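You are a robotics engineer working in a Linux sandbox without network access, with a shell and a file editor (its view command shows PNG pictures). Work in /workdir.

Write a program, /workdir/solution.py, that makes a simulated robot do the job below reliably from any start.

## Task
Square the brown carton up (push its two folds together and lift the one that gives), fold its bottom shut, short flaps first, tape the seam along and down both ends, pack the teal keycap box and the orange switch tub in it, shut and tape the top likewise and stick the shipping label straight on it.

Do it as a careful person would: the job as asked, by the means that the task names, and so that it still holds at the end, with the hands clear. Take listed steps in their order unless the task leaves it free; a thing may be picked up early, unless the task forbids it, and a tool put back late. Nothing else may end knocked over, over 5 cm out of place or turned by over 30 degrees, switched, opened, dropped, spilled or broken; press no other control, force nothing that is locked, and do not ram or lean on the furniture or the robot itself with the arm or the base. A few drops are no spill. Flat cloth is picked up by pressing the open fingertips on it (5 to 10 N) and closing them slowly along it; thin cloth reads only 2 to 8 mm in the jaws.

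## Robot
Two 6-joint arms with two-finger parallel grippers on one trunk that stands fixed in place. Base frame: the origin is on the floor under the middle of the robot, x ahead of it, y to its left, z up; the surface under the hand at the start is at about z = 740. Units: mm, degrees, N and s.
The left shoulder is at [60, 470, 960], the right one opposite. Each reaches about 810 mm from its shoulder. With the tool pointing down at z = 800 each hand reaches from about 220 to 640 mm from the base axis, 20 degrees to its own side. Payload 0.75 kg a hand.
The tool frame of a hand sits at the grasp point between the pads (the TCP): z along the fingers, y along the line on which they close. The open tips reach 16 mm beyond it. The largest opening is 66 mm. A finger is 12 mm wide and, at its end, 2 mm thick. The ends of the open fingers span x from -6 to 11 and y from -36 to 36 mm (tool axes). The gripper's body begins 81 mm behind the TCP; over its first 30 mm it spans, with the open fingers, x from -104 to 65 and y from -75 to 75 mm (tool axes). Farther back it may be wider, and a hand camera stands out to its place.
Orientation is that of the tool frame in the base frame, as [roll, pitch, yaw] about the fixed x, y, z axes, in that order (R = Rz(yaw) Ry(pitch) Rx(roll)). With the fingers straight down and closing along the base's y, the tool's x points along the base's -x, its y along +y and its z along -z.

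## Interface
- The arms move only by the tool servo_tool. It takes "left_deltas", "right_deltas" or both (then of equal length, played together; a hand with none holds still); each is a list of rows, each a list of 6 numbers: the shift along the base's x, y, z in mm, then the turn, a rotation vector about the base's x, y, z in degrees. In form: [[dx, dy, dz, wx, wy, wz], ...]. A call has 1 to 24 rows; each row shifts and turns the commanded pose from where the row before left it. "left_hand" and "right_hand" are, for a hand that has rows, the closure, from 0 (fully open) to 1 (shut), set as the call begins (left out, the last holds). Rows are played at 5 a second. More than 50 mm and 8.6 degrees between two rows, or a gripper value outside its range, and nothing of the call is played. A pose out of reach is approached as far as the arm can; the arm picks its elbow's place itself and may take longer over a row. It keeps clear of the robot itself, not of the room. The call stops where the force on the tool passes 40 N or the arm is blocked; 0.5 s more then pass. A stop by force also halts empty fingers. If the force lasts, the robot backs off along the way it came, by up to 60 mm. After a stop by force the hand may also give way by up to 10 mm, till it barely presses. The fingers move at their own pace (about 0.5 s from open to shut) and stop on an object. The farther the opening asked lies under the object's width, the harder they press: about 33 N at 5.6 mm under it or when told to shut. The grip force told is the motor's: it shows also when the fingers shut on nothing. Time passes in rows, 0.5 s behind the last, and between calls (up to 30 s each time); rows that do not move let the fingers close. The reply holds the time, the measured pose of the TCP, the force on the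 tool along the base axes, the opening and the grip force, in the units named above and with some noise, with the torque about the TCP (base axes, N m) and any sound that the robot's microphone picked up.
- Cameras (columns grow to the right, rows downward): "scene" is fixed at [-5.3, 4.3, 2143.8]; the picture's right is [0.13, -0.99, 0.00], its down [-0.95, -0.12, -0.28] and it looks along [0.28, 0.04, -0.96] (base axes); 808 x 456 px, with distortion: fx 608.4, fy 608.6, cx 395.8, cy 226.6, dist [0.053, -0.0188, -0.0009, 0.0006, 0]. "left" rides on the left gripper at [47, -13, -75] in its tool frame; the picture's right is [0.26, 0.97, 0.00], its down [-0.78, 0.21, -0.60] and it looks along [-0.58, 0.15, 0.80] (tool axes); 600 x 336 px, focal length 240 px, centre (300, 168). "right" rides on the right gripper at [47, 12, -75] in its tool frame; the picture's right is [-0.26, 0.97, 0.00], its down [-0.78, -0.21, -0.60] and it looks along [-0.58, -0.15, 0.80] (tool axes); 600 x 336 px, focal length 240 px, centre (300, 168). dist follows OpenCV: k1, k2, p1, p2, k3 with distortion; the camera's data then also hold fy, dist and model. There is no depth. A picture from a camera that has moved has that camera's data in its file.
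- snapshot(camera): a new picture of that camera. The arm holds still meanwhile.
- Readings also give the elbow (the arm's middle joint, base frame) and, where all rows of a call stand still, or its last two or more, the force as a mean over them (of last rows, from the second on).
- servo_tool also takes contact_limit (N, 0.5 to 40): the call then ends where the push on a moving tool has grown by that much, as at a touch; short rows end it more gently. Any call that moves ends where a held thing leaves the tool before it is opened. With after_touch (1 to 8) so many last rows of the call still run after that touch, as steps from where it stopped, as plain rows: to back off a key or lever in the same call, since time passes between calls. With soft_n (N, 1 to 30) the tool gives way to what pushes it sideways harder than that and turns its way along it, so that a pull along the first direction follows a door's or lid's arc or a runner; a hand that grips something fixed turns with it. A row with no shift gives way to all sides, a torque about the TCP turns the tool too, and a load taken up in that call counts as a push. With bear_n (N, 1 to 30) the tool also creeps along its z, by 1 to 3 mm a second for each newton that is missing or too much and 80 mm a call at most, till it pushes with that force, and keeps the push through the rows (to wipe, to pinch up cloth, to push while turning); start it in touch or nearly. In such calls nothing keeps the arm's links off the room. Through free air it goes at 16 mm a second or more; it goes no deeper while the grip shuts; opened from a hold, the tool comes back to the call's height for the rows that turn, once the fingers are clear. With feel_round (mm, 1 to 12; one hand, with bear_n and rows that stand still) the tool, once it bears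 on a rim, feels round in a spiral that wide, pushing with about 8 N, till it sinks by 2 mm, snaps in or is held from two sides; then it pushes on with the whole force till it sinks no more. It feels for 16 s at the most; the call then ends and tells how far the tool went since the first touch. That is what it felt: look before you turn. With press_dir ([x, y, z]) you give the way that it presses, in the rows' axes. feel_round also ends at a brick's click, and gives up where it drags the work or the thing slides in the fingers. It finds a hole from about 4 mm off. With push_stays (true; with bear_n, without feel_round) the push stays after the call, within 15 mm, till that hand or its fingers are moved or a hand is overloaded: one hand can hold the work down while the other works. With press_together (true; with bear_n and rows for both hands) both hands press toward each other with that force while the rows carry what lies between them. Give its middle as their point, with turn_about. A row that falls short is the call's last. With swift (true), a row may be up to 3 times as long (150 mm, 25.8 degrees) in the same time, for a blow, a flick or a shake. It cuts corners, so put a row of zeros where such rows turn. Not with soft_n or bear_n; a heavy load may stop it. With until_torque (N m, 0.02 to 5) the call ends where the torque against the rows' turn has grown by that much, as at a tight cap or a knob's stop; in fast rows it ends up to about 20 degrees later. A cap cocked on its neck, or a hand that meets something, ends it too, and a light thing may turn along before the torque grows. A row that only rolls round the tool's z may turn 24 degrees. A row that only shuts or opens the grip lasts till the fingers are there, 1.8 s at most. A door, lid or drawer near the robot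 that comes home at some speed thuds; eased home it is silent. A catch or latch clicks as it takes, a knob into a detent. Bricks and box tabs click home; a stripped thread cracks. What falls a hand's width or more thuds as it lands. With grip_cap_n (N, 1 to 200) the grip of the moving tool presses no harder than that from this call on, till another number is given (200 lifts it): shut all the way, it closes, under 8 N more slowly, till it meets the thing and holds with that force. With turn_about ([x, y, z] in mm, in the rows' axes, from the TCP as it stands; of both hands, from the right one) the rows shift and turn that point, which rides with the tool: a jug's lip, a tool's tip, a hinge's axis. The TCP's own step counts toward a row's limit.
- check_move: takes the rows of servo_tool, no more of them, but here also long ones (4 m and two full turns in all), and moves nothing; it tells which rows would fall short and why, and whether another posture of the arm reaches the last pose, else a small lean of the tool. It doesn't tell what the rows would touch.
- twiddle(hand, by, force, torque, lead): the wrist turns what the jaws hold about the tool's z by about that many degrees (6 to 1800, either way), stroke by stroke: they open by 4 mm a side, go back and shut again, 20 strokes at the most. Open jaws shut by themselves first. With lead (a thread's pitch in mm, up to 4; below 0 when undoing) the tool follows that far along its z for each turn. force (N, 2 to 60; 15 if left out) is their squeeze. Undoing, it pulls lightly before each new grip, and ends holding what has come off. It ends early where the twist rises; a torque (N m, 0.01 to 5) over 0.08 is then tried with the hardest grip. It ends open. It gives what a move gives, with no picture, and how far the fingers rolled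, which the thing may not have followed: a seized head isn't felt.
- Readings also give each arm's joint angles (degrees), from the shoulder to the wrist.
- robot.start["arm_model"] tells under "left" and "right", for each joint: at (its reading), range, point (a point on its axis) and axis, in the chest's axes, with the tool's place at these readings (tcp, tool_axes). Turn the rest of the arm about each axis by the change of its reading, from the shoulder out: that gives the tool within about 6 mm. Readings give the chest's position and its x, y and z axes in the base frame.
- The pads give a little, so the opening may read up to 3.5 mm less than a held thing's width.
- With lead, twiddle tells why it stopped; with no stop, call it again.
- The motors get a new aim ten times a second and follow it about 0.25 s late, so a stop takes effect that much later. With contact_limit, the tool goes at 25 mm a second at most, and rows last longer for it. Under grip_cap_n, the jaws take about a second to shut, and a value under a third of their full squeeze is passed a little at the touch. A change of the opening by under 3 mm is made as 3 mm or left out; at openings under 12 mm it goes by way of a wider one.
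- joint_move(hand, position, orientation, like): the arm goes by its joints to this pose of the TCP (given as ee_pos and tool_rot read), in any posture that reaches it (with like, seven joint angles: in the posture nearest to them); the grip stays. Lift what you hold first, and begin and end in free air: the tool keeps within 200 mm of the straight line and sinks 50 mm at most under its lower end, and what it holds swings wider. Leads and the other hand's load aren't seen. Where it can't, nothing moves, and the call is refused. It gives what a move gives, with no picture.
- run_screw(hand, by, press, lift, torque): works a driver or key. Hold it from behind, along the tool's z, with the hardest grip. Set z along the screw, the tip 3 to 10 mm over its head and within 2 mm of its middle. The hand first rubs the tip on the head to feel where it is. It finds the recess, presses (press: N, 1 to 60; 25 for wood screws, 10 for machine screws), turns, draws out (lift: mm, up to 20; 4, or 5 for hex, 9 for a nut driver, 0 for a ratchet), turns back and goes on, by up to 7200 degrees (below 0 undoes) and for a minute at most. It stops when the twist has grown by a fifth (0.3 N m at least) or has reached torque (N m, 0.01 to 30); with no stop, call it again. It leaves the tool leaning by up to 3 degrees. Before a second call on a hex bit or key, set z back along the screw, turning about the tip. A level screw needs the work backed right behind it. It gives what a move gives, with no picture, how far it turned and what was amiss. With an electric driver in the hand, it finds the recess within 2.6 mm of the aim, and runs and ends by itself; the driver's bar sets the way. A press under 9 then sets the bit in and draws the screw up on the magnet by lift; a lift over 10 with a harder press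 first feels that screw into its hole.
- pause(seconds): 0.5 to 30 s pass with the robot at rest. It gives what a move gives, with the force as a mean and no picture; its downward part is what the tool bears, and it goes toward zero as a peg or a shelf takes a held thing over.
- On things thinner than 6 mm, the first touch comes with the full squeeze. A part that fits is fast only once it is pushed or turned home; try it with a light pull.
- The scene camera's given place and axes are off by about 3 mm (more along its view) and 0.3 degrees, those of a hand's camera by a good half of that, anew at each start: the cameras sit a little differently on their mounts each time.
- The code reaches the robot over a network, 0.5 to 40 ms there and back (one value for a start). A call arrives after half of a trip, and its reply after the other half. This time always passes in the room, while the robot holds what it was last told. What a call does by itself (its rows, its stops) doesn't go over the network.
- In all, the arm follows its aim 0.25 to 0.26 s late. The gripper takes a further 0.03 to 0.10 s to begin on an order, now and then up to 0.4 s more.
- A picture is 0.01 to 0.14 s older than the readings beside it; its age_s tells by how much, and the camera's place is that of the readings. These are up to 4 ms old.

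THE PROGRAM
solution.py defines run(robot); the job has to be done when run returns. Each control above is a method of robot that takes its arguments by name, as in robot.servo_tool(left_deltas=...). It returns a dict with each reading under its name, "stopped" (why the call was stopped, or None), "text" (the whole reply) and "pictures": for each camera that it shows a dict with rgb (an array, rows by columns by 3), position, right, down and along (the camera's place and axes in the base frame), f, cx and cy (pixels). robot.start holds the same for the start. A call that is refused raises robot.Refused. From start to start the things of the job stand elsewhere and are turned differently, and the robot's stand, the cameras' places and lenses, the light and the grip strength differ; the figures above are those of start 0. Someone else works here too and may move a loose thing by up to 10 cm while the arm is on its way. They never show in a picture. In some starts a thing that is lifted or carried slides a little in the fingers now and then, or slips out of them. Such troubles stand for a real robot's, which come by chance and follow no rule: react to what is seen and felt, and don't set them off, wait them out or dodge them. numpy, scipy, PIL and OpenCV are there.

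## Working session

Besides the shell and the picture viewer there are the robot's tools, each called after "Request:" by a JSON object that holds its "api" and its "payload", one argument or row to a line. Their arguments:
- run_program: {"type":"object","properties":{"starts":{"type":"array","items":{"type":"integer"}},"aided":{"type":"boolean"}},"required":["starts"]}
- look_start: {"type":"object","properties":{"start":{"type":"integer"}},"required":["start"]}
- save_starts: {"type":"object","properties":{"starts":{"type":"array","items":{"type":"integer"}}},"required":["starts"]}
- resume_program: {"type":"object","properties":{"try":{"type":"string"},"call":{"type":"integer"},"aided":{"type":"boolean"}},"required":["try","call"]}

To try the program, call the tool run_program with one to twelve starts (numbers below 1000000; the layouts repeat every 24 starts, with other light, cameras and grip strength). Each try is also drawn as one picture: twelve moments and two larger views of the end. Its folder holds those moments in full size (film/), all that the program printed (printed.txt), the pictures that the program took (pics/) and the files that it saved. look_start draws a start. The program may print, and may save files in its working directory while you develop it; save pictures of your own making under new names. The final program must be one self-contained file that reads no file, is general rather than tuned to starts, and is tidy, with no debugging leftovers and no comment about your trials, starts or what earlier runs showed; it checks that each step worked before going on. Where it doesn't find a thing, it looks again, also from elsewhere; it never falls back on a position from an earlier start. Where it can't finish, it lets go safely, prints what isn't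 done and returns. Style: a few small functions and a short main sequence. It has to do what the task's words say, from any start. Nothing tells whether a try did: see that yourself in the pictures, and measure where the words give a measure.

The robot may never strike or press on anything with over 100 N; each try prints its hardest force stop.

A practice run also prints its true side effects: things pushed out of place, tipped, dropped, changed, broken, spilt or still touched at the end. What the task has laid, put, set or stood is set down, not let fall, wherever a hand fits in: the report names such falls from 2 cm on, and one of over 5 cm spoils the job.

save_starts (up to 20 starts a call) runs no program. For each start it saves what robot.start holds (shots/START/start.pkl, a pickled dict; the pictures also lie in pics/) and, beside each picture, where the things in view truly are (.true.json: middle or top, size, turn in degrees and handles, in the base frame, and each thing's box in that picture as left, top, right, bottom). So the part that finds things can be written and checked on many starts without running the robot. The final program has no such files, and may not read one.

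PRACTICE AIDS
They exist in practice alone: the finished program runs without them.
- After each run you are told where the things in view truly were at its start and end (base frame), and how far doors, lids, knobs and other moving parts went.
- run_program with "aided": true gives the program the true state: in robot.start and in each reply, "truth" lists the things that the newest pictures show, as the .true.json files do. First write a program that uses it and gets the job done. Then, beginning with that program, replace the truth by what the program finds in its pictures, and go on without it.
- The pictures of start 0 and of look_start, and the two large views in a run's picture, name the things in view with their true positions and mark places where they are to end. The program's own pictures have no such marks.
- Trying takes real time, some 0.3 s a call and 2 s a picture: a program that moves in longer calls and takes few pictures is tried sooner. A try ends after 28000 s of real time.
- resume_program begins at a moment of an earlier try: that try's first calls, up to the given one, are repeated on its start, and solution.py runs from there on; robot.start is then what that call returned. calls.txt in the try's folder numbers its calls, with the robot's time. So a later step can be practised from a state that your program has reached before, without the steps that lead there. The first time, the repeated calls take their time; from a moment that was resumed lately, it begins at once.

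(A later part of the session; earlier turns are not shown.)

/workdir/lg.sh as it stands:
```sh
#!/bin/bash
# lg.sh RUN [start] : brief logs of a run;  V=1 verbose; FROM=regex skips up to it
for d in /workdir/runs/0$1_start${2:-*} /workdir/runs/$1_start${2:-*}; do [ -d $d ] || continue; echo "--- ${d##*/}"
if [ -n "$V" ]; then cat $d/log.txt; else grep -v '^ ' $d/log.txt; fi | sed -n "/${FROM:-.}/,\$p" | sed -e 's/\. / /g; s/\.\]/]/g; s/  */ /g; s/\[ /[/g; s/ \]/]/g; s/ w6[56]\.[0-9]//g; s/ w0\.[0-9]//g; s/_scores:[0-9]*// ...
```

Request:
{"api": "resume_program", "payload": {
  "try": "086_start4",
  "call": 349,
  "aided": true
}}

```text
start 4: the program ran to its end; ended at 654 s after 63 calls; force stops 0; side effects: parcel gun on the floor; picture: runs/088_start4/film.png
truly, at the start (base frame, mm): teal keycap box middle [411.0, -232.0, 756.0], turned -144.0 degrees; brown carton inside top [414.0, 258.0, 818.0], turned -54.0 degrees; orange switch tub middle [457.0, -50.0, 771.0], turned 177.0 degrees; shipping label middle [634.0, -122.0, 815.0], turned -101.0 degrees; brown carton left bottom flap middle [363.0, 259.0, 748.0], turned to 0.0 degrees (shut 90.0, open 0.0); brown carton left wall middle [428.0, 306.0, 748.0], turned to 2.0 degrees (shut 90.0, open 0.0); brown carton front bottom flap middle [378.0, 232.0, 742.0], turned to 0.0 degrees (shut 90.0, open 0.0); brown carton left top flap middle [493.0, 353.0, 748.0], turned to 0.0 degrees (shut 90.0, open 0.0); brown carton front top flap middle [513.0, 331.0, 742.0], turned to 0.0 degrees (shut 90.0, open 0.0); brown carton back bottom flap middle [466.0, 111.0, 751.0], turned to 0.0 degrees (shut 90.0, open 0.0); brown carton back wall middle [534.0, 160.0, 751.0], turned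 to 178.0 degrees (shut 90.0, open 0.0); brown carton back top flap middle [602.0, 209.0, 751.0], turned to 0.0 degrees (shut 90.0, open 0.0); blue tape gun middle [504.0, 537.0, 769.0], turned 11.0 degrees
truly, at the end (base frame, mm): brown carton middle [489.0, 100.0, 861.0], turned -136.0 degrees; teal keycap box middle [419.0, -338.0, 756.0], turned 179.0 degrees; brown carton inside top [542.0, 45.0, 901.0], turned -136.0 degrees; orange switch tub middle [580.0, -338.0, 771.0], turned 135.0 degrees; shipping label middle [634.0, -122.0, 815.0], turned -101.0 degrees; sticker roll middle [416.0, -500.0, 752.0], turned 90.0 degrees; brown carton front bottom flap middle [510.0, 78.0, 930.0], turned to 53.0 degrees (shut 90.0, open 0.0); brown carton right bottom flap middle [491.0, -6.0, 904.0], turned to 88.8 degrees (shut 90.0, open 0.0)
truly, parts that move: brown carton left bottom flap turns from 90 (shut) to 0 (open) degrees: 0 at the start, 0 to 110.3 on the way, 88.8 at the end; brown carton left wall turns from 90 (shut) to 0 (open) degrees: 2 at the start, 2 to 91.7 on the way, 87.4 at the end; brown carton front bottom flap turns from 90 (shut) to 0 (open) degrees: 0 at the start, -6.2 to 90.3 on the way, 53 at the end; brown carton left top flap turns from 90 (shut) to 0 (open) degrees: 0 at the start, 0 to 0.3 on the way, 0.3 at the end; brown carton front top flap turns from 90 (shut) to 0 (open) degrees: 0 at the start, -1.1 to 3.8 on the way, -0.3 at the end; brown carton back bottom flap turns from 90 (shut) to 0 (open) degrees: 0 at the start, -0.8 to 90.3 on the way, 52.5 at the end; brown carton back wall turns from 90 (shut) to 0 (open) degrees: 178 at the start, 88.3 to 178 on the way, 92.6 at the end; brown carton back top flap turns from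 90 (shut) to 0 (open) degrees: 0 at the start, -2.2 to 8.2 on the way, 1.3 at the end
```

```bash
cd /workdir && ls && ./lg.sh 88 | head -120
```

```text
an.py
ba0.pkl
ba0.py
ba1.py
ba13.pkl
ba3.pkl
boxfit.py
cal
dr.sh
dry.py
e1.py
ed.py
ex
fr.py
fr2.py
fr3.py
g_.py
getlay.py
h_.py
kin.py
lay
lay.py
lc.sh
lg.sh
lib0.py
m0.npy
m13.npy
m3.npy
mk.sh
mont.py
off.py
pics
post.sh
qs.py
runs
s2
s2_072
s2_078
s2_085
sh.py
shots
solution.py
src
start0
t1.py
t10.py
t2.py
t3.py
t4.py
t5.py
t6.py
t7.py
t8.py
t9.py
t_blk.py
t_cal.py
t_col.py
t_d.py
t_f.py
t_g.py
t_h.py
t_k.py
t_l.py
t_o.py
t_pack.py
t_s.py
t_turn.py
t_v.py
t_x.py
tp.sh
ts.py
v
--- 088_start4
resumed /workdir/runs/086_start4/state_556.30.pkl 556.3
site taping [406 35] 44 [18, 19] score -1 here -1004
MOVED brown carton ([363.0, 148.0, 861.0], 353) [344.0, 87.0, 861.0] #354 drag:1073 [array([62, -33, 66], dtype=int32), array([21, -195, 65], dtype=int32)]
MOVED brown carton back wall ([425.0, 8.0, 861.0], 353) [451.0, -23.0, 861.0] #354 drag:1073 [array([0, 106, 66], dtype=int32), array([-40, -55, 65], dtype=int32)]
carton #361 P0 q0.35 [406 36 42 3 91 52 85 51] 
site taping [406 35] 44 [18, 19] score -1 here -1
find tape gun m0.61 q0.39 [512 539] 11 err [2 2.4] 0.1
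gun q0.45 [-1.2 1.5 -2.8 0.3 -6.2 -0.1] true [5.6 -4.2 -0] roller err [-2.9 -1.1 0.9]
== measured call 389 t 625 cpu 7 grip 19.5 MB 354
seam [0 1.7 -0.4] 0.32 height 2
TROUBLE tape_seam a move fell short (out of reach) #405 [('tape_seam', 1976), ('put_gun_back', 1799)]
MOVED brown carton ([351.0, 89.0, 861.0], 405) [489.0, 100.0, 861.0] #406 withdraw:1049 [array([-36, -116, 395], dtype=int32), array([-71, -660, 143], dtype=int32)]
TROUBLE run a move fell short (out of reach) #409 [('tape_seam', 1976), ('put_gun_back', 1799)]
```

```bash
cd /workdir && cat s2/g_tape.py
```

```text
# ---------------------------------------------------------------- taping

def gun_grasp(slant):
    """The left hand on the tape gun's handle. Fingers that lie slantwise across it are not pried apart so easily."""
    return pose((-38, -17, 15), rot_y(-slant) @ aim(-UP, (0, -1, 0))) @ pose((0, 0, -9))


ROLLER, NOSE, SLANT = vec(142, -51, 30), vec(148, 0, 0), 44
FIRST_GRASP, GUN_GRASP = gun_grasp(0), gun_grasp(SLANT)
GUN_SHAPE = ([(35 + 40 * cos(a), 8 + 40 * sin(a), z, 15) for a in range(0, 360, 36) for z in (14, 44)]
             + [(x, -18, 29, 18) for x in (-140, -110, -80)] + [(142, -51, z, 13) for z in (12, 46)])
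GUN_SIDE = dashed(vec((-37.5, -37.5, 70.5, 148.5, 142, 101, -37.5), (-32.5, 24.5, 24.5, -46.5, -57, -45.5, -32.5), -1),
                  vec((-45, -153, -153, -45), (-29, -29, -8, -8), 12), circle(35, 8, 5, 54)[2:12], circle(35, 8, 4, 37)[2:8])
RISEN = vec(25, -18, 90, 0, 62, -10)  # a posture with the gun hanging high up

NEAR_END, FAR_END = (-121, -4), (121, 56)  # where the roller is on each end wall, and how the gun leans there

# Between the end walls: where the roller is (x, z), how the gun leans, and how hard it presses down.
ONTO_THE_TOP = [(-126, 2, -4, 0), (-126, 26, -4, 0), (-98, 26, -4, 0), (-96, 10, -4, 9)]
ALONG_THE_TOP = [(-75, 9, 0, 12), (-25, 10, 9, 17), (40, 10, 10, 17), (85, 10, 11, 17)]
OFF_THE_TOP = [(100, 10, 22, 13), (112, 12, 42, 3), (126, 4, 56, 0), (126, -12, 56, 0)]


def gun_pose(x, z, lean):
    """The hanging gun in the frame of the carton's top, with its roller at x and z."""
    return tip_at(vec(x, 0, z), aim((0, 1, 0), (-cos(lean), 0, sin(lean))), ROLLER)


STROKE = np.array([gun_pose(*at) for at in ((-145, 25, -4), (-125, -50, -14), (40, 12, 8), (130, 0, 66), (130, -50, 66), (150, -50, 35))])


def holding_choices(arm):
    """Ways for the open right hand to come down on both long flaps at the seam, clear of the gun at the near end."""
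    x, tilt, way = combinations((20, 40, 60, 80), range(5, 36, 6), (0, 15, 30, 42))
    poses, gun = tip_at(vec(x, 0, 0), rot_z(way) @ rot_y(180 - tilt)), gun_pose(-85, 15, -4)
    obstacles = [block(gun, (-153, -60, 0), (150, 60, 58))] + hand_blocks(gun @ GUN_GRASP, 22)
    return clear_of(arm, np.stack([poses, raised(poses, 65)], 1), obstacles, OPEN)


def taping_scores(rig, sites):
    top = rig.carton.top
    needs = [(rig.left, raised(STROKE, top)[None] @ GUN_GRASP, {"held": in_tool(GUN_GRASP, GUN_SHAPE), "opening": 22}),
             (rig.right, raised(holding_choices(rig.right), top), {"opening": OPEN})]
    return site_scores(rig, sites, needs, crampedness(rig, sites) + remoteness(sites, 395, 30, 46, 6))


def rising_way(rig, place, grasp=GUN_GRASP):
    """Poses in which the left hand lets the gun turn slantwise in its fingers, and then those in which it swings it upright.

    The gun's nose stays on the table until it nearly hangs."""
    shares = np.linspace(0, 1, 7)
    tipped = place @ tip_at(NOSE, rot_y(SLANT * shares), NOSE)
    slanting = tipped @ stepped(FIRST_GRASP, difference(FIRST_GRASP, grasp) * shares[:, None])
    way = -np.sign(joints(1, slanting[0])[5])
    x, y, yaw, tilt = np.linspace((*origin(tipped[-1])[:2], yaw_of(place), SLANT),
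                                  (rig.edge / 2 + 290, 415 - 10 * way, 125 * way - 8, 65), 9)[1:].T
    swinging = pose(vec(x, y, TABLE + NOSE[0] * sin(tilt) - 2), rot_z(yaw) @ rot_y(tilt)) @ grasp
    return list(slanting), [*swinging, shifted(swinging[-1], (-40, 0, 200)), forward(1, RISEN)]


def hold_gun(arm, grasp):
    arm.hold(in_tool(grasp, GUN_SHAPE), 4.0, apply(inverse(grasp), (20, 0, 28)), apply(inverse(grasp), ROLLER))


def grasp_gun(rig):
    arm = rig.left

    def plan(place):
        twists = np.arange(-14, 15, 2)
        choices = place @ pose(origin(FIRST_GRASP), rot_z(twists) @ FIRST_GRASP[:3, :3])
        return [choices[(np.abs(twists) + 99 * (room(arm.joints(choices)) < 6)).argmin()]]

    grasp, = approach(rig, arm, GUN, plan)
    rig.move({arm: raised(grasp, 45)}, grips={arm: 50})
    rig.settle(arm)
    rig.move({arm: grasp}, step=10)
    rig.grip({arm: 0})
    check_grip(arm, GUN, 22)
    hold_gun(arm, GUN_GRASP)
    del rig.places[GUN]
    return grasp @ inverse(FIRST_GRASP)


def raise_gun(rig, place):
    arm, (slanting, swinging) = rig.left, rising_way(rig, place)
    rig.follow({arm: slanting}, step=10, grip_cap_n=6)
    rig.move({arm: arm.target}, grip_cap_n=200)
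    rig.follow({arm: swinging}, step=20, turn=5, batch=12)
    check_grip(arm, GUN, 22)


def put_gun_back(rig, place, grasp):
    arm, way = rig.left, np.concatenate(rising_way(rig, place, grasp))
    try:
        if origin(arm.pose)[1] < 300:
            travel(rig, {arm: way[-1]})
        if len(arm.held):
            rig.follow({arm: list(way[norm(origin(way) - origin(arm.pose)).argmin()::-1])}, step=15, turn=4, batch=12)
    finally:
        arm.hold()
        rig.places[GUN] = place
    rig.grip({arm: 50})
    rig.move({arm: raised(arm.target, 100)})


def fit_gun(hand_pose, views):
    """The hand's pose on the gun, which may have slid and turned in the fingers, and how well that fits the views."""
    def grasps(p):
        return pose(origin(GUN_GRASP) + p[..., 3:], rot_y(-p[..., 0]) @ rot_x(p[..., 1]) @ rot_z(p[..., 2]) @ GUN_GRASP[:3, :3])

    def model(p):
        return placed(hand_pose @ inverse(grasps(p)), GUN_SIDE), None

    fits = [fit(views, model, (turn, 0, 0, 0, 0, 0), (12, 5, 4, 12, 8, 12), ((0, 3, 4, 5), range(6))) for turn in (-25, -10, 5)]
    best, quality = max(fits, key=lambda found: found[1])
    return grasps(best), quality


def measure_gun(rig):
    """Where the hand is on the hanging gun, as the other hand's camera shows it."""
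    arm, frame = rig.left, rig.carton.frame
    travel(rig, {arm: frame @ gun_pose(-145, 25, -4) @ GUN_GRASP})
    gun, views = arm.pose @ inverse(GUN_GRASP), []
    for ways in (range(140, 161, 5), range(80, 101, 5)):
        views += views_from(rig, {rig.right: vantage(rig, rig.right, apply(gun, (40, 0, 29)), 270, (55, 65, 75), ways)})[1:]
    grasp, quality = fit_gun(arm.pose, views)
    gun_note(rig, grasp, quality)  # DEV
    if quality < 0.2:
        raise Failed("the tape gun does not show in the hand")
    hold_gun(arm, grasp)
    return grasp


def hold_flaps(rig):
    """Press both long flaps shut with the open right hand."""
    arm, carton = rig.right, rig.carton
    T = best_poses(rig, arm, carton.frame @ holding_choices(arm), [arm_blocks(rig.left)] * 2, OPEN)[0]
    travel(rig, {arm: raised(T, 65)}, OPEN)
    rig.move({arm: raised(T, 55)})
    rig.settle(arm)
    rig.move({arm: (raised(T, 20), -12 * UP)}, step=6)
    rig.move({arm: (T, -24 * UP)}, step=6, grips={arm: 56})
    seam = dashed([(0, 0, 0), (107, 0, 0)], length=3)
    found, quality = fit([View(rig, arm)], lambda p: (placed(carton.frame @ level(*p.T, 0), seam), None), (0, 0, 0), (0, 6, 3))
    log('seam', found, round(quality, 2), 'height', round(origin(arm.pose)[2] - origin(T)[2]))  # DEV
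    if abs(origin(arm.pose)[2] - origin(T)[2]) > 12 or quality < 0.25 or abs(found[1] + 50 * sin(found[2])) > 8:
        raise Failed("the long flaps do not press shut")
    carton.flaps[:] = 90
    return T


def press(rig, arm, points, obstacles, force, tilts=(10, 20, 30, 40)):
    """Press on some points in turn with the shut fingertips, and stay on the last."""
    axes = best_axes(rig, arm, lambda axes: [tip_at(point + up * UP, axes) for up in (0, 40) for point in points[::3]],
                     [obstacles] * 2 * len(points[::3]), tilts)
    travel(rig, {arm: tip_at(points[0] + 40 * UP, axes)}, 0)
    for point in points:
        rig.follow({arm: [raised(arm.target, 15)] * (point is not points[0]) + [tip_at(point + 12 * UP, axes)]})
        rig.move({arm: (tip_at(point, axes), -force * UP)}, step=6)


class Roller:
    """Leads the roller of the gun in the left hand over the carton. Tape only sticks where it presses with some 5 N."""

    def __init__(self, rig, grasp):
        self.rig, self.grasp, self.pried = rig, grasp, 0

    def lead(self, x, z, lean, down=0, onward=0, step=6):
        """Go to a place and push down and along the seam. Returns where the roller has come to."""
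        rig, arm, frame = self.rig, self.rig.left, self.rig.carton.frame
        grasp = pose(origin(self.grasp), rot_z(self.pried) @ self.grasp[:3, :3])
        rig.heard = ""
        rig.move({arm: pushing(frame, gun_pose(x, z, lean) @ grasp, onward, 0, -down)}, step=step)
        tape_note(rig, grasp, (x, z, lean, down, onward, round(self.pried), rig.heard))  # DEV
        return apply(inverse(frame) @ arm.pose @ inverse(grasp), ROLLER)

    def press_wall(self, x, lean, z, push):
        """Push on an end wall. That pries the gun askew in the fingers, which the hand makes up for. Returns what was heard."""
        beyond = self.lead(x, z, lean, onward=-np.sign(x) * push)[0] - x
        self.pried = np.clip(self.pried - np.degrees(beyond / (180 * cos(lean) + 34 * sin(lean))), -18, 18)
        return self.rig.heard

    def catch(self, end, heights):
        """Rub on an end wall, harder and harder, until tape is heard to come off the roll. Returns a push that will do."""
        for push in (4, 5.5, 6, 7, 8, 9):
            if any("rip" in self.press_wall(*end, z, push) for z in heights):
                return max(push + 0.7, 6.2)
        raise Failed("the tape does not catch on the carton")

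    def leave_wall(self):
        self.pried = 0


def tape_near_end(roller):
    roller.lead(-140, 20, -4, step=15)
    if roller.lead(-130, -50, -4, step=15)[2] > -32:
        raise Failed("the tape gun does not get down beside the carton")
    push = roller.catch(NEAR_END, (-54, -54, -40))
    for z in (-28, -14, -2):
        roller.press_wall(*NEAR_END, z, push)
    roller.leave_wall()
    if [roller.lead(*station) for station in ONTO_THE_TOP][-1][2] < 2:
        raise Failed("the tape gun does not get onto the carton")


def tape_far_end(roller):
    for station in OFF_THE_TOP:
        roller.lead(*station)
    push = roller.catch(FAR_END, (-14, -14, -28))
    for z in (-40, -52):
        roller.press_wall(*FAR_END, z, push)
    any("snap" in roller.press_wall(FAR_END[0], lean, -52, 4) for lean in (48, 42, 36, 30, 24))
    roller.leave_wall()
    roller.lead(150, -50, 35, step=10)
    roller.lead(160, 90, 10, step=10)


def run_tape(rig, grasp):
    """Lay tape up the near end, along the seam and down the far end, and cut it."""
    (left, right), carton, roller = rig.arms, rig.carton, Roller(rig, grasp)
    held = hold_flaps(rig)
    tape_near_end(roller)
    rig.move({right: raised(held, 60)}, step=12)
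    park(rig, right)
    for station in ALONG_THE_TOP:
        if abs(roller.lead(*station, onward=1, step=10)[2] - 11) > 11:
            raise Failed("the tape gun runs off the seam")
    press(rig, right, [apply(carton.frame, (-50, -45, 0))], carton.blocks(range(4)) + arm_blocks(left), 20, (20, 30, 40, 45))
    stage(rig, 'pinned', grasp=grasp)  # DEV
    tape_far_end(roller)
    rig.move({right: raised(right.pose, 60)})


def tape_contrast(views, carton):
    """For places up the near end, along the seam and down the far end: how much redder they are than the card beside them."""
    x, z = vec(-109, -109, *range(-90, 91, 20), 109, 109), vec(-27, -14, *[0] * 10, -14, -27)
    points = apply(carton.frame, vec(x[:, None], vec(-10, 10, -58, -48, 48, 58), z[:, None] - 1))
    normals, redder, seen = vec(np.sign(x) * (z < 0), 0, z == 0) @ carton.frame[:3, :3].T, 0, 0
    for view in views:
        facing = np.maximum((unit(origin(view.pose) - points[:, 0]) * normals).sum(1) - 0.25, 0) * view.sample(view.free, points).min(1)
        red, _, blue = np.moveaxis(np.log(view.sample(cv2.blur(view.rgb, (3, 3)), points) + 1.0), -1, 0)
        redder, seen = redder + facing * ((red - blue)[:, :2].min(1) - np.median((red - blue)[:, 2:], 1)), seen + facing
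    log('tape', np.int32(100 * redder / (seen + 1e-9)), np.round(seen[[0, 1, 6, -2, -1]], 1))  # DEV
    return redder[seen > 0] / seen[seen > 0]


def check_tape(rig):
    frame = rig.carton.frame
    views = views_from(rig, {arm: vantage(rig, arm, apply(frame, (80 * arm.side, 0, -20)), 350, (45, 55),
                                          yaw_of(frame) + 90 + 90 * arm.side + vec(25, 35, 45)) for arm in rig.arms})
    shut = Carton(frame, rig.carton.top, rig.carton.skew, [90] * 4).sought(views)
    if not shut or np.any(tape_contrast(views, shut) < 0.12):
        raise Failed("the tape does not cover the seam and both ends")
    rig.carton = shut


def tape_seam(rig):
    fold_long_flaps(rig)
    bring(rig, slide_shut, taping_scores, range(32, 57, 4))
    park(rig, rig.right)
    place, grasp, loose = grasp_gun(rig), GUN_GRASP, rig.carton.flaps.copy()
    try:
        raise_gun(rig, place)
        grasp = measure_gun(rig)
        stage(rig, 'measured', grasp=grasp, place=place)  # DEV
        run_tape(rig, grasp)
    except Failed:
        withdraw(rig)
        raise
    finally:
        rig.carton.flaps = loose
        park(rig, rig.right)
        put_gun_back(rig, place, grasp)
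    check_tape(rig)


# ---------------------------------------------------------------- turning the carton over and packing it

def side_pose(side, gap, spin, tilt):
    """An open hand against a long wall, in a frame in the middle of the carton."""
    return tip_at(vec(0, side * (75 + gap), 0), rot_y(spin) @ aim((0, -side, 0), (1, 0, 0)) @ rot_y(tilt))


TURNS = np.r_[[0] * 4, np.linspace(0, 180, 9), 180, 180]
TURNING_WAY = pose(vec(0, 0, np.r_[108, 138, 155, 170, [175] * 9, 74, 60]), rot_y(-TURNS))  # frames of the carton's middle


def turning_choices(side):
    spin, tilt = combinations(range(0, 360, 15), (-12, 12))
    stations = [(0, 40, 120), (0, 40, 0), *((i, 0, 0) for i in range(0, len(TURNS), 2)), (-1, 40, 0), (-1, 40, 120)]
    return np.stack([raised(TURNING_WAY[i], up) @ side_pose(side, gap, spin, tilt * cos(TURNS[i])) for i, gap, up in stations], 1), spin, tilt


def turning_scores(rig, sites):
    needs = [(arm, turning_choices(arm.side)[0], {"opening": OPEN}) for arm in rig.arms]
    return site_scores(rig, sites, needs, crampedness(rig, sites, 120) + remoteness(sites, 385, 30, 8, 3))


def turn_over(rig):
    """Take the upside-down carton between both hands by its long walls and turn it end over end."""
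    if rig.carton.top == UPRIGHT:
        return
    bring(rig, slide_shut, turning_scores, range(-10, 21, 5))
    site, holds = raised(rig.carton.frame, -UPSIDE_DOWN), {}
    for arm in rig.arms:
        choices, spins, tilts = turning_choices(arm.side)
        best = best_of(rig, arm, site @ choices, (), OPEN)
        holds[arm] = spins[best], tilts[best]

    def both(i, gap=0, push=0, up=0):
        return {arm: pushing(site, raised(TURNING_WAY[i], up) @ side_pose(arm.side, gap, spin, tilt * cos(TURNS[i])), 0, -arm.side * push, 0)
                for arm, (spin, tilt) in holds.items()}

    travel(rig, poses_of(both(0, 40, up=120)), OPEN)
    rig.follow(together([both(0, 35), both(0, 8)]))
    rig.follow(together([both(0), both(0, push=11)]), step=5)
    rig.follow(together([both(i, push=11) for i in range(1, len(TURNS) - 1)]), step=15, turn=6, batch=12)
    rig.follow(together([both(-1, push=11), both(-1, 6, up=2)]), step=5)
    rig.follow(together([both(-1, 40, up=2), both(-1, 40, up=120)]), step=15)
    rig.carton = Carton(site, UPRIGHT)
    observe(rig)


def spread_long_flaps(rig):
    for _ in range(3):
        if rig.carton.flaps[[LEFT, RIGHT]].max() < -25:
            return
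        push_flaps(rig, [Spreading(rig, rig.left, LEFT), Spreading(rig, rig.right, RIGHT)])
        observe(rig)
    raise Failed("the long flaps do not stay spread")


def pack(rig, name):
    floor = raised(rig.carton.frame, 10 - UPRIGHT)
    if name == KEYCAPS:
        y, goals = -24, [pose((x, 0, 3), rot_x(-8) @ rot_z(turn)) for x in (-20, 0, 20) for turn in (0, 180)]
    else:
        y, goals = 38, [pose((x, 0, 0), rot_z(turn)) for x in (-25, 0, 25) for turn in range(0, 360, 15)]
    carry(rig, rig.right, name, floor @ shifted(np.array(goals), (0, y, 0)), 120 * UP - y * floor[:3, 1], spare=10)
    views = observe(rig)
    inside = apply(rig.carton.frame, grid((-95, -68), (95, 68), THINGS[name].patches[0][0, 2] + 5 - UPRIGHT, 4))
    log('inside', name, [16 * np.sum(votes(rig, views, [c], inside) > 0.3) for c in ('teal', 'orange')])  # DEV
    if np.sum(votes(rig, views, THINGS[name].colours[:1], inside) > 0.3) < 20:
        raise Failed(f"the {name} does not show in the carton")
    del rig.places[name]


# ---------------------------------------------------------------- the label

def label_pinches():
    """Choices for the right hand on the end of the label that hangs over the feeder, in the label's frame."""
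    return np.array([tip_at(vec(-36, y, 0), rot_z(turn) @ rot_y(tilt) @ aim((1, 0, 0), (0, 0, spin)))
                     for y, turns in ((0, (-20, 0, 20)), (-22, (20, 35, 50))) for turn in turns
                     for tilt in (25, 30, 35) for spin in (1, -1)])


def laying_pose(pinch, angle, up=0, back=0):
    """The hand that holds the label by one end while the other end lies in its place."""
    return shifted(pinch, (86 - 86 * cos(angle) - back, 0, 86 * sin(angle) + up))


def label_choices(label, carton):
    """Ways to bring the label from its feeder onto the carton, as lists of poses of the right hand."""
    return np.array([[label @ pinch, label @ pinch @ pose((0, 0, -45)), goal @ laying_pose(pinch, 6), label @ shifted(pinch, (-32, 0, 80)),
                      goal @ laying_pose(pinch, 44, 35), goal @ laying_pose(pinch, 6, 50, 60)]
                     for goal in (carton.frame, carton.frame @ pose(axes=rot_z(180))) for pinch in label_pinches()])


def clear_feeder(rig):
    """Draw the parcel to the left with a fingertip if it stands in the way of the hand that takes the label."""
    arm, label = rig.left, raised(rig.places[LABEL], 75)
    for _ in range(3):
        carton, shifts = rig.carton, vec(*combinations((0, -30), range(0, 211, 30)), 0)
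        moved = [Carton(frame, UPRIGHT, 0, carton.flaps) for frame in shifted(carton.frame, shifts)]
        scores = [min(margins(rig, rig.right, label_choices(label, there), [there.blocks()] * 4, 14, [LABEL]).max(), 8,
                      footprint_gaps(rig, raised(there.frame, -UPRIGHT), 109, 79) - 5, origin(there.frame)[0] - rig.edge - 55)
                  for there in moved] - norm(shifts) / 40 - 3 * shifts.any(1)
        log('feeder', shifts[scores.argmax()], round(scores.max()), round(scores[0]))  # DEV
        if scores.argmax() == 0:
            return
        shift = shifts[scores.argmax()]
        points = np.linspace(0, shift, 4) + origin(carton.frame) + 55 * unit(shift)
        drag(rig, {arm: press_pose(arm, points)})
        rig.carton = moved[scores.argmax()]
        observe(rig)


def take_label(rig):
    """Peel the label off its feeder. Returns the hand's pose on the label and the label's goal."""
    arm, carton = rig.right, rig.carton
    at = raised(rig.places[LABEL], 75)
    label = raised(locate(rig, LABEL, views_from(rig, {arm: vantage(rig, arm, origin(at), 230, (0, 15, 30))})), 75)
    pinch, before, laid, peeled, *_ = best_poses(rig, arm, label_choices(label, carton), [carton.blocks()] * 4, 14, [LABEL])
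    travel(rig, {arm: raised(before, 40)}, 22)
    rig.move({arm: before})
    rig.settle(arm)
    rig.move({arm: pinch}, step=6)
    rig.settle(arm)
    rig.grip({arm: 0})
    rig.move({arm: peeled}, step=6, batch=4)
    pinch = inverse(label) @ pinch
    return pinch, laid @ inverse(laying_pose(pinch, 6))


def lay_label(rig, pinch, goal):
    """Lay the label down from its free end, pin it with the other hand, let go and press it on all over."""
    left, right = rig.arms

    def laying(angle, up=0, back=0):
        return goal @ laying_pose(pinch, angle, up, back)

    right.hold(in_tool(pinch, [(x, 0, -x / 2 - 20, 35) for x in (0, 30)]))
    try:
        goal = hover_over_carton(rig, laying(44, 35)) @ goal
    finally:
        right.hold()
    walls = rig.carton.blocks(range(4))
    rig.move({right: laying(44, 12)})
    rig.settle(right)
    rig.follow({right: [laying(44), laying(30, back=1), laying(18, back=2), laying(6, back=3)]}, step=5, batch=4)
    press(rig, left, [apply(goal, (28, 0, 0))], walls + hand_blocks(laying(6)), 8)
    rig.grip({right: 12})
    rig.move({right: laying(6, 4, 40)}, step=5)
    rig.move({right: laying(6, 50, 60)})
    park(rig, right)
    rig.move({left: raised(left.target, 40)})
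    spots = [(0, 0), (-38, 0), (-38, 26), (0, 26), (38, 26), (38, -26), (0, -26), (-38, -26)]
    press(rig, left, [apply(goal, (x, y, 0)) for x, y in spots], walls, 8)
    rig.move({left: raised(left.target, 60)})


def label_on_carton(rig):
    """The label's pose on the carton's top; None if it is not there."""
    views, at = observe(rig), origin(rig.carton.frame)
    found = find(rig, views, LABEL, at[:2] - 70, at[:2] + 70, at[2] - 77)
    return None if found is None else inverse(rig.carton.frame) @ found


def stick_label(rig):
    found = label_on_carton(rig)
    if found is None:
        clear_feeder(rig)
        lay_label(rig, *take_label(rig))
        found = label_on_carton(rig)
    if found is None:
        raise Failed("the label is not on the carton")
    log('label', origin(found).round(), round(wrap(yaw_of(found), 180), 1))  # DEV
    if abs(wrap(yaw_of(found), 180)) > 6:
        print("Not done as asked: the label sits askew.")
```

```bash
cd /workdir && cat runs/088_start4/log.txt | head -80; ls runs/088_start4; cat lc.sh; W=170 ./lc.sh 88 4 388 412
```

```text
resumed /workdir/runs/086_start4/state_556.30.pkl 556.3
site taping_scores:1747 [406.  35.] 44 margins [18, 19] score -1 here -1004
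 plan slide_shut:1467 l 19
 plan slide_shut:1467 r 19
 #350 drag:1070 l[447 152 996] e[-2  0  1] F[1 0 3] w0.0    C362,149,-154 bbf=46 bw=91 fbf=52 lbf=88 lw=88 rbf=88 rw=88
 #351 drag:1070 r[353   6 993] e[-1  0 -2] F[-1 -2  0] w0.0    C362,149,-154 bbf=46 bw=91 fbf=52 lbf=88 lw=88 rbf=88 rw=88
 #352 drag:1071 l[448 152 943] e[0 0 4] F[1 0 5] w0.0 r[355   9 945] e[1 2 6] F[1 1 6] w0.0    C363,148,-154 bbf=63 bw=91 fbf=62 lbf=88 lw=88 rbf=88 rw=88
 #353 drag:1072 l[449 150 929] e[ 0 -1  4] F[ 3 -1  7] w0.0 r[354  11 931] e[0 4 6] F[0 3 8] w0.0    C363,148,-154 bbf=84 bw=92 fbf=81 lbf=89 lw=88 rbf=89 rw=88
MOVED brown carton ([363.0, 148.0, 861.0], 353) [344.0, 87.0, 861.0] #354 drag:1073 [array([ 62, -33,  66], dtype=int32), array([  21, -195,   65], dtype=int32)]
MOVED brown carton back wall ([425.0, 8.0, 861.0], 353) [451.0, -23.0, 861.0] #354 drag:1073 [array([  0, 106,  66], dtype=int32), array([-40, -55,  65], dtype=int32)]
 #354 drag:1073 l[425 114 927] e[-4 -4  2] F[-3  5  3] w0.0 r[384 -47 926] e[2 1 1] F[1 7 6] w0.0    C344,87,-134 bbf=90 btf=8 bw=92 fbf=85 lbf=89 lw=87 rbf=89 rw=87
 #355 drag:1075 l[426 116 995] e[-3 -2  0] F[ 0  0 -3] w0.0 r[385 -49 993] e[ 3 -1 -1] F[ 0  0 -4] w0.0    C349,93,-138 bbf=49 bw=92 fbf=52 lbf=88 lw=87 rbf=88 rw=87
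 plan views_of_carton:1007 l 19
 plan views_of_carton:1007 r 19
 #356 views_of_carton:1007 l[ 377  205 1156] e[-1  1  0] F[ 0 -1 -3] w66.0    C349,93,-138 bbf=49 bw=92 fbf=52 lbf=88 lw=87 rbf=88 rw=87
 #357 views_of_carton:1007 r[ 369 -176 1120] e[ 2  0 -1] F[ 0  0 -4] w66.0    C349,93,-138 bbf=49 bw=92 fbf=52 lbf=88 lw=87 rbf=88 rw=87
 #358 views_of_carton:1007    C349,93,-138 bbf=49 bw=92 fbf=52 lbf=88 lw=87 rbf=88 rw=87
 #359 PIC 0 scene
 #360 PIC 1 left
 #361 PIC 2 right
carton #361 P0 q0.35 [406  36  42   3  91  52  85  51] 
site taping_scores:1747 [406.  35.] 44 margins [18, 19] score -1 here -1
 #362 park:669 r[ 280 -571 1005] e[ 3  0 -1] F[ 4 -2  2] w66.0    C349,93,-138 bbf=49 bw=92 fbf=52 lbf=88 lw=87 rbf=88 rw=87
 #363 grasp_gun:1776 l[476 515 889] e[0 0 0] F[2 0 2] w66.0    C349,93,-138 lbf=88 lw=87
 #364 grasp_gun:1776    C349,93,-138 lbf=88 lw=87
 #365 PIC 3 scene
 #366 PIC 4 left
find tape gun m0.61 q0.39 [512 539] 11 err [2.  2.4] 0.1
 #367 grasp_gun:1777 l[478 516 810] e[0 0 2] F[0 0 2] w50.0    C349,93,-138 lbf=88 lw=87
 #368 grasp_gun:1778 l[477 514 808] e[-1 -1 -1] F[-6  0  1] w50.0    C349,93,-138 lbf=88 lw=87
 #369 grasp_gun:1778 l[479 517 808] e[1 2 0] F[-4  0  1] w50.0    C349,93,-138 lbf=88 lw=87
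 #370 grasp_gun:1778 l[477 515 808] e[ 0  0 -1] F[ 6  0 -3] w50.0    C349,93,-138 lbf=88 lw=87
 #371 grasp_gun:1779 l[476 514 763] e[-2 -1  0] F[1 0 1] w50.0    C349,93,-138 lw=87
 #372 grasp_gun:1780 l[476 514 762] e[-2 -2 -2] F[1 0 5] w23.5    C349,93,-138 lw=87
 #373 raise_gun:1789 l[536 534 888] e[-1 -2 -1] F[-9 -1 -2] w23.4 slip[ 2 -4  1]    C349,93,-138 lw=87
 #374 raise_gun:1790 l[537 534 888] e[ 0 -2  0] F[-8 -1 -2] w22.7 slip[ 2 -3  1]    C349,93,-138 lw=87
 #375 raise_gun:1791 l[508 467 906] e[  92  164 -311] F[10  2 -3] w22.6 slip[ 0 -3  1]    C349,93,-138 fbf=52 lbf=88 lw=87
 #376 raise_gun:1791 l[458 413 922] e[  42  110 -295] F[ 8  1 -1] w22.6 slip[-1 -4  1]    C349,93,-138 bbf=49 bw=92 fbf=52 lbf=88 lw=87 rbf=88
 #377 raise_gun:1791 l[ 416  399 1128] e[  0  95 -89] F[ 6  0 -1] w21.9 slip[ 6 -4 -1]    C349,93,-138 bbf=49 fbf=52 lbf=88 lw=87
 #378 raise_gun:1791 l[ 414  302 1215] e[-1 -1 -3] F[ 0  0 -7] w21.9 slip[ 6 -4 -1]    C349,93,-138 bbf=49 fbf=52 lbf=88 lw=87 rbf=88
 route measure_gun:1825 l 4 16
 #379 measure_gun:1825 l[ 268  -97 1113] e[-1  2 -5] F[0 0 0] w21.9 slip[ 6 -3  0]    C349,93,-138 bbf=49 bw=92 fbf=52 lbf=88 lw=87 rbf=88 rw=87
 plan measure_gun:1828 r 17
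 #380 measure_gun:1828 r[ 370 -208 1119] e[1 0 0] F[-7 -3 -3] w66.0 slip[ 6 -3  0]    C349,93,-138 bbf=49 bw=92 fbf=52 lbf=88 lw=87 rbf=88 rw=87
 #381 measure_gun:1828 slip[ 7 -4  0]    C349,93,-138 bbf=49 bw=92 fbf=52 lbf=88 lw=87 rbf=88 rw=87
 #382 PIC 5 scene
 #383 PIC 6 right
 plan measure_gun:1828 r 19
 #384 measure_gun:1828 r[ 238 -214 1129] e[ 16  20 -17] F[4 2 4] w66.0 slip[ 6 -3  0]    C349,93,-138 bbf=49 bw=92 fbf=52 lbf=88 lw=87 rbf=88 rw=87
 #385 measure_gun:1828 r[ 224 -233 1146] e[ 2  0 -1] F[2 1 4] w66.0 slip[ 6 -4  0]    C349,93,-138 bbf=49 bw=92 fbf=52 lbf=88 lw=87 rbf=88 rw=87
 #386 measure_gun:1828 slip[ 6 -4  0]    C349,93,-138 bbf=49 bw=92 fbf=52 lbf=88 lw=87 rbf=88 rw=87
 #387 PIC 7 scene
 #388 PIC 8 right
gun q0.45 [-1.2  1.5 -2.8  0.3 -6.2 -0.1] true [ 5.6 -4.2 -0. ] roller err [-2.9 -1.1  0.9]
 #389 stage:2287 slip[ 6 -4  0]    C349,93,-138 bbf=49 bw=92 fbf=52 lbf=88 lw=87 rbf=88 rw=87
== STAGE measured call 389 t 625 cpu 7 grip 19.5 MB 354
 plan hold_flaps:1840 r 19
 route hold_flaps:1841 r 4 15
 #390 hold_flaps:1841 r[451  67 989] e[ 4 -2  0] F[-10 -12  -3] w66.0 slip[ 6 -4  0]    C349,93,-138 bbf=49 bw=92 fbf=52 lbf=88 lw=87 rbf=88 rw=87
 #391 hold_flaps:1842 r[451  68 977] e[ 4 -1 -2] F[ 8 10  2] w66.0 slip[ 6 -4  0]    C349,93,-138 bbf=49 bw=92 fbf=52 lbf=88 lw=87 rbf=88 rw=87
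 #392 hold_flaps:1843 r[446  68 976] e[-2  0 -3] F[ 4  5 -2] w66.0 slip[ 6 -4  0]    C349,93,-138 bbf=49 bw=92 fbf=52 lbf=88 lw=87 rbf=88 rw=87
 #393 hold_flaps:1843 r[447  69 981] e[0 1 2] F[ 8 10  0] w66.0 slip[ 6 -3  0]    C349,93,-138 bbf=49 bw=92 fbf=52 lbf=88 lw=87 rbf=88 rw=87
 #394 hold_flaps:1843 r[448  69 981] e[0 1 2] F[11 15  2] w66.0 slip[ 6 -4  0]    C349,93,-138 bbf=49 bw=92 fbf=52 lbf=88 lw=87 rbf=88 rw=87
 #395 hold_flaps:1844 r[444  72 949] e[-4  3  4] F[2 2 6] w66.0 slip[ 6 -4  0]    C349,94,-138 bbf=66 bw=92 fbf=64 lbf=89 lw=87 rbf=89 rw=87
 #396 hold_flaps:1845 r[442  72 926] e[-5  3  2] F[-2 -3 20] w54.8 slip[ 6 -4  0]    C347,94,-137 bbf=90 bw=92 fbf=90 lbf=90 lw=87 rbf=90 rw=87
 #397 PIC 9 right
seam [ 0.   1.7 -0.4] 0.32 height 2
 #398 tape_near_end:1898 l[ 272  -99 1111] e[-1  0 -3] F[-4 13 -9] w21.9 slip[ 6 -3  0]    C346,94,-137 bbf=90 bw=92 fbf=90 lbf=90 lw=87 rw=87
 roller (-140, 20, -4, 0, 0, 0, '') [-140.    3.   17.] -4 T[-143.    1.   14.]-4 w21.9
 #399 tape_near_end:1899 l[ 278  -91 1039] e[-2  2 -5] F[  4 -15  -1] w21.9 slip[ 6 -4  0]    C346,94,-137 bbf=90 bw=92 fbf=90 lbf=90 lw=87 rw=87
 roller (-130, -50, -4, 0, 0, 0, '') [-130.    5.  -55.] -4 T[-132.    2.  -58.]-4 w21.9
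 #400 press_wall:1882 l[ 286  -87 1037] e[-1 -1 -3] F[  3 -15  -1] w21.9 slip[ 6 -3  0]    C346,94,-137 bbf=90 bw=92 fbf=90 lbf=90 lw=87 rw=87
 #401 withdraw:1050 l[ 286  -87 1038] e[  0   0 -70] F[  3 -14  -1] w21.9 slip[ 6 -3  0]    C346,94,-137 bbf=90 bw=92 fbf=90 lbf=90 lw=87 rw=87
 #402 withdraw:1049 r[442  72 926] e[-5  3  2] F[-4 -4 17] w63.1 slip[ 6 -3  0]    C346,94,-138 bbf=90 bw=92 fbf=90 lbf=90 lw=87 rw=87
 #403 withdraw:1050 r[429  34 984] e[-1  1  1] F[ 8 11  0] w65.9 slip[ 6 -4  0]    C348,86,-138 bbf=52 bw=92 fbf=53 lbf=88 lw=87 rw=87
 #404 park:669 r[ 280 -571 1005] e[3 0 0] F[ 5 -2  1] w65.9 slip[ 6 -3  0]    C349,87,-138 bbf=52 bw=92 fbf=52 lbf=88 lw=87 rw=87
 route put_gun_back:1799 l 4 0
 #405 put_gun_back:1799 l[ 315  -26 1254] e[-100 -331   37] F[ 0  0 -4] w21.9 slip[ 6 -3  0]    C351,89,-138 bbf=52 bw=92 fbf=52 lbf=88 lw=87 rw=87
TROUBLE tape_seam a move fell short (out of reach) #405 [('tape_seam', 1976), ('put_gun_back', 1799)]
MOVED brown carton ([351.0, 89.0, 861.0], 405) [489.0, 100.0, 861.0] #406 withdraw:1049 [array([ -36, -116,  395], dtype=int32), array([ -71, -660,  143], dtype=int32)]
calls.txt
dump.pkl
film
film.png
log.txt
pics
printed.txt
solution.py
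state_624.80.pkl
#!/bin/bash
# lc.sh RUN START FROM TO : calls of a run
V=1 ./lg.sh $1 $2 | awk -v a=$3 -v b=$4 '{if (match($0,/#[0-9]+/)) n=substr($0,RSTART+1,RLENGTH-1)+0; if (n>=a && n<=b) print}' | grep -v 'PIC\|^ plan \|^ route\|MOVED\| observe:' | sed -E 's/ ([a-z]{1,4})[a-z_]*:([0-9]+)/ \1\2/' | cut -c1-${W:-150}
gun q0.45 [-1.2 1.5 -2.8 0.3 -6.2 -0.1] true [5.6 -4.2 -0] roller err [-2.9 -1.1 0.9]
 #389 stag2287 slip[6 -4 0] C349,93,-138 bbf=49 bw=92 fbf=52 lbf=88 lw=87 rbf=88 rw=87
== measured call 389 t 625 cpu 7 grip 19.5 MB 354
 #390 hold1841 r[451 67 989] e[4 -2 0] F[-10 -12 -3] slip[6 -4 0] C349,93,-138 bbf=49 bw=92 fbf=52 lbf=88 lw=87 rbf=88 rw=87
 #391 hold1842 r[451 68 977] e[4 -1 -2] F[8 10 2] slip[6 -4 0] C349,93,-138 bbf=49 bw=92 fbf=52 lbf=88 lw=87 rbf=88 rw=87
 #392 hold1843 r[446 68 976] e[-2 0 -3] F[4 5 -2] slip[6 -4 0] C349,93,-138 bbf=49 bw=92 fbf=52 lbf=88 lw=87 rbf=88 rw=87
 #393 hold1843 r[447 69 981] e[0 1 2] F[8 10 0] slip[6 -3 0] C349,93,-138 bbf=49 bw=92 fbf=52 lbf=88 lw=87 rbf=88 rw=87
 #394 hold1843 r[448 69 981] e[0 1 2] F[11 15 2] slip[6 -4 0] C349,93,-138 bbf=49 bw=92 fbf=52 lbf=88 lw=87 rbf=88 rw=87
 #395 hold1844 r[444 72 949] e[-4 3 4] F[2 2 6] slip[6 -4 0] C349,94,-138 bbf=66 bw=92 fbf=64 lbf=89 lw=87 rbf=89 rw=87
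 #396 hold1845 r[442 72 926] e[-5 3 2] F[-2 -3 20] w54.8 slip[6 -4 0] C347,94,-137 bbf=90 bw=92 fbf=90 lbf=90 lw=87 rbf=90 rw=87
seam [0 1.7 -0.4] 0.32 height 2
 #398 tape1898 l[272 -99 1111] e[-1 0 -3] F[-4 13 -9] w21.9 slip[6 -3 0] C346,94,-137 bbf=90 bw=92 fbf=90 lbf=90 lw=87 rw=87
 roller (-140, 20, -4, 0, 0, 0, '') [-140 3 17] -4 T[-143 1 14]-4 w21.9
 #399 tape1899 l[278 -91 1039] e[-2 2 -5] F[4 -15 -1] w21.9 slip[6 -4 0] C346,94,-137 bbf=90 bw=92 fbf=90 lbf=90 lw=87 rw=87
 roller (-130, -50, -4, 0, 0, 0, '') [-130 5 -55] -4 T[-132 2 -58]-4 w21.9
 #400 pres1882 l[286 -87 1037] e[-1 -1 -3] F[3 -15 -1] w21.9 slip[6 -3 0] C346,94,-137 bbf=90 bw=92 fbf=90 lbf=90 lw=87 rw=87
 #401 with1050 l[286 -87 1038] e[0 0 -70] F[3 -14 -1] w21.9 slip[6 -3 0] C346,94,-137 bbf=90 bw=92 fbf=90 lbf=90 lw=87 rw=87
 #402 with1049 r[442 72 926] e[-5 3 2] F[-4 -4 17] w63.1 slip[6 -3 0] C346,94,-138 bbf=90 bw=92 fbf=90 lbf=90 lw=87 rw=87
 #403 with1050 r[429 34 984] e[-1 1 1] F[8 11 0] slip[6 -4 0] C348,86,-138 bbf=52 bw=92 fbf=53 lbf=88 lw=87 rw=87
 #404 park669 r[280 -571 1005] e[3 0 0] F[5 -2 1] slip[6 -3 0] C349,87,-138 bbf=52 bw=92 fbf=52 lbf=88 lw=87 rw=87
 #405 put1799 l[315 -26 1254] e[-100 -331 37] F[0 0 -4] w21.9 slip[6 -3 0] C351,89,-138 bbf=52 bw=92 fbf=52 lbf=88 lw=87 rw=87
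TROUBLE tape_seam a move fell short (out of reach) #405 [('tape_seam', 1976), ('put_gun_back', 1799)]
 #406 with1049 l[314 -27 1256] e[-1 0 2] F[0 -2 -1] w41.9 ['heard: thud'] C489,100,-136 bbf=52 fbf=53 rw=87
 #407 with1050 l[282 43 1293] e[-2 9 26] F[4 -8 9] w41.9 ['heard: thud'] C489,100,-136 fbf=53
 #408 with1049 r[279 -571 1004] e[2 0 -1] F[4 -1 0] C489,100,-136 fbf=53
 #409 with1050 r[276 -568 1072] e[2 0 -1] F[0 -1 -4] C489,100,-136 fbf=53
TROUBLE run a move fell short (out of reach) #409 [('tape_seam', 1976), ('put_gun_back', 1799)]
```

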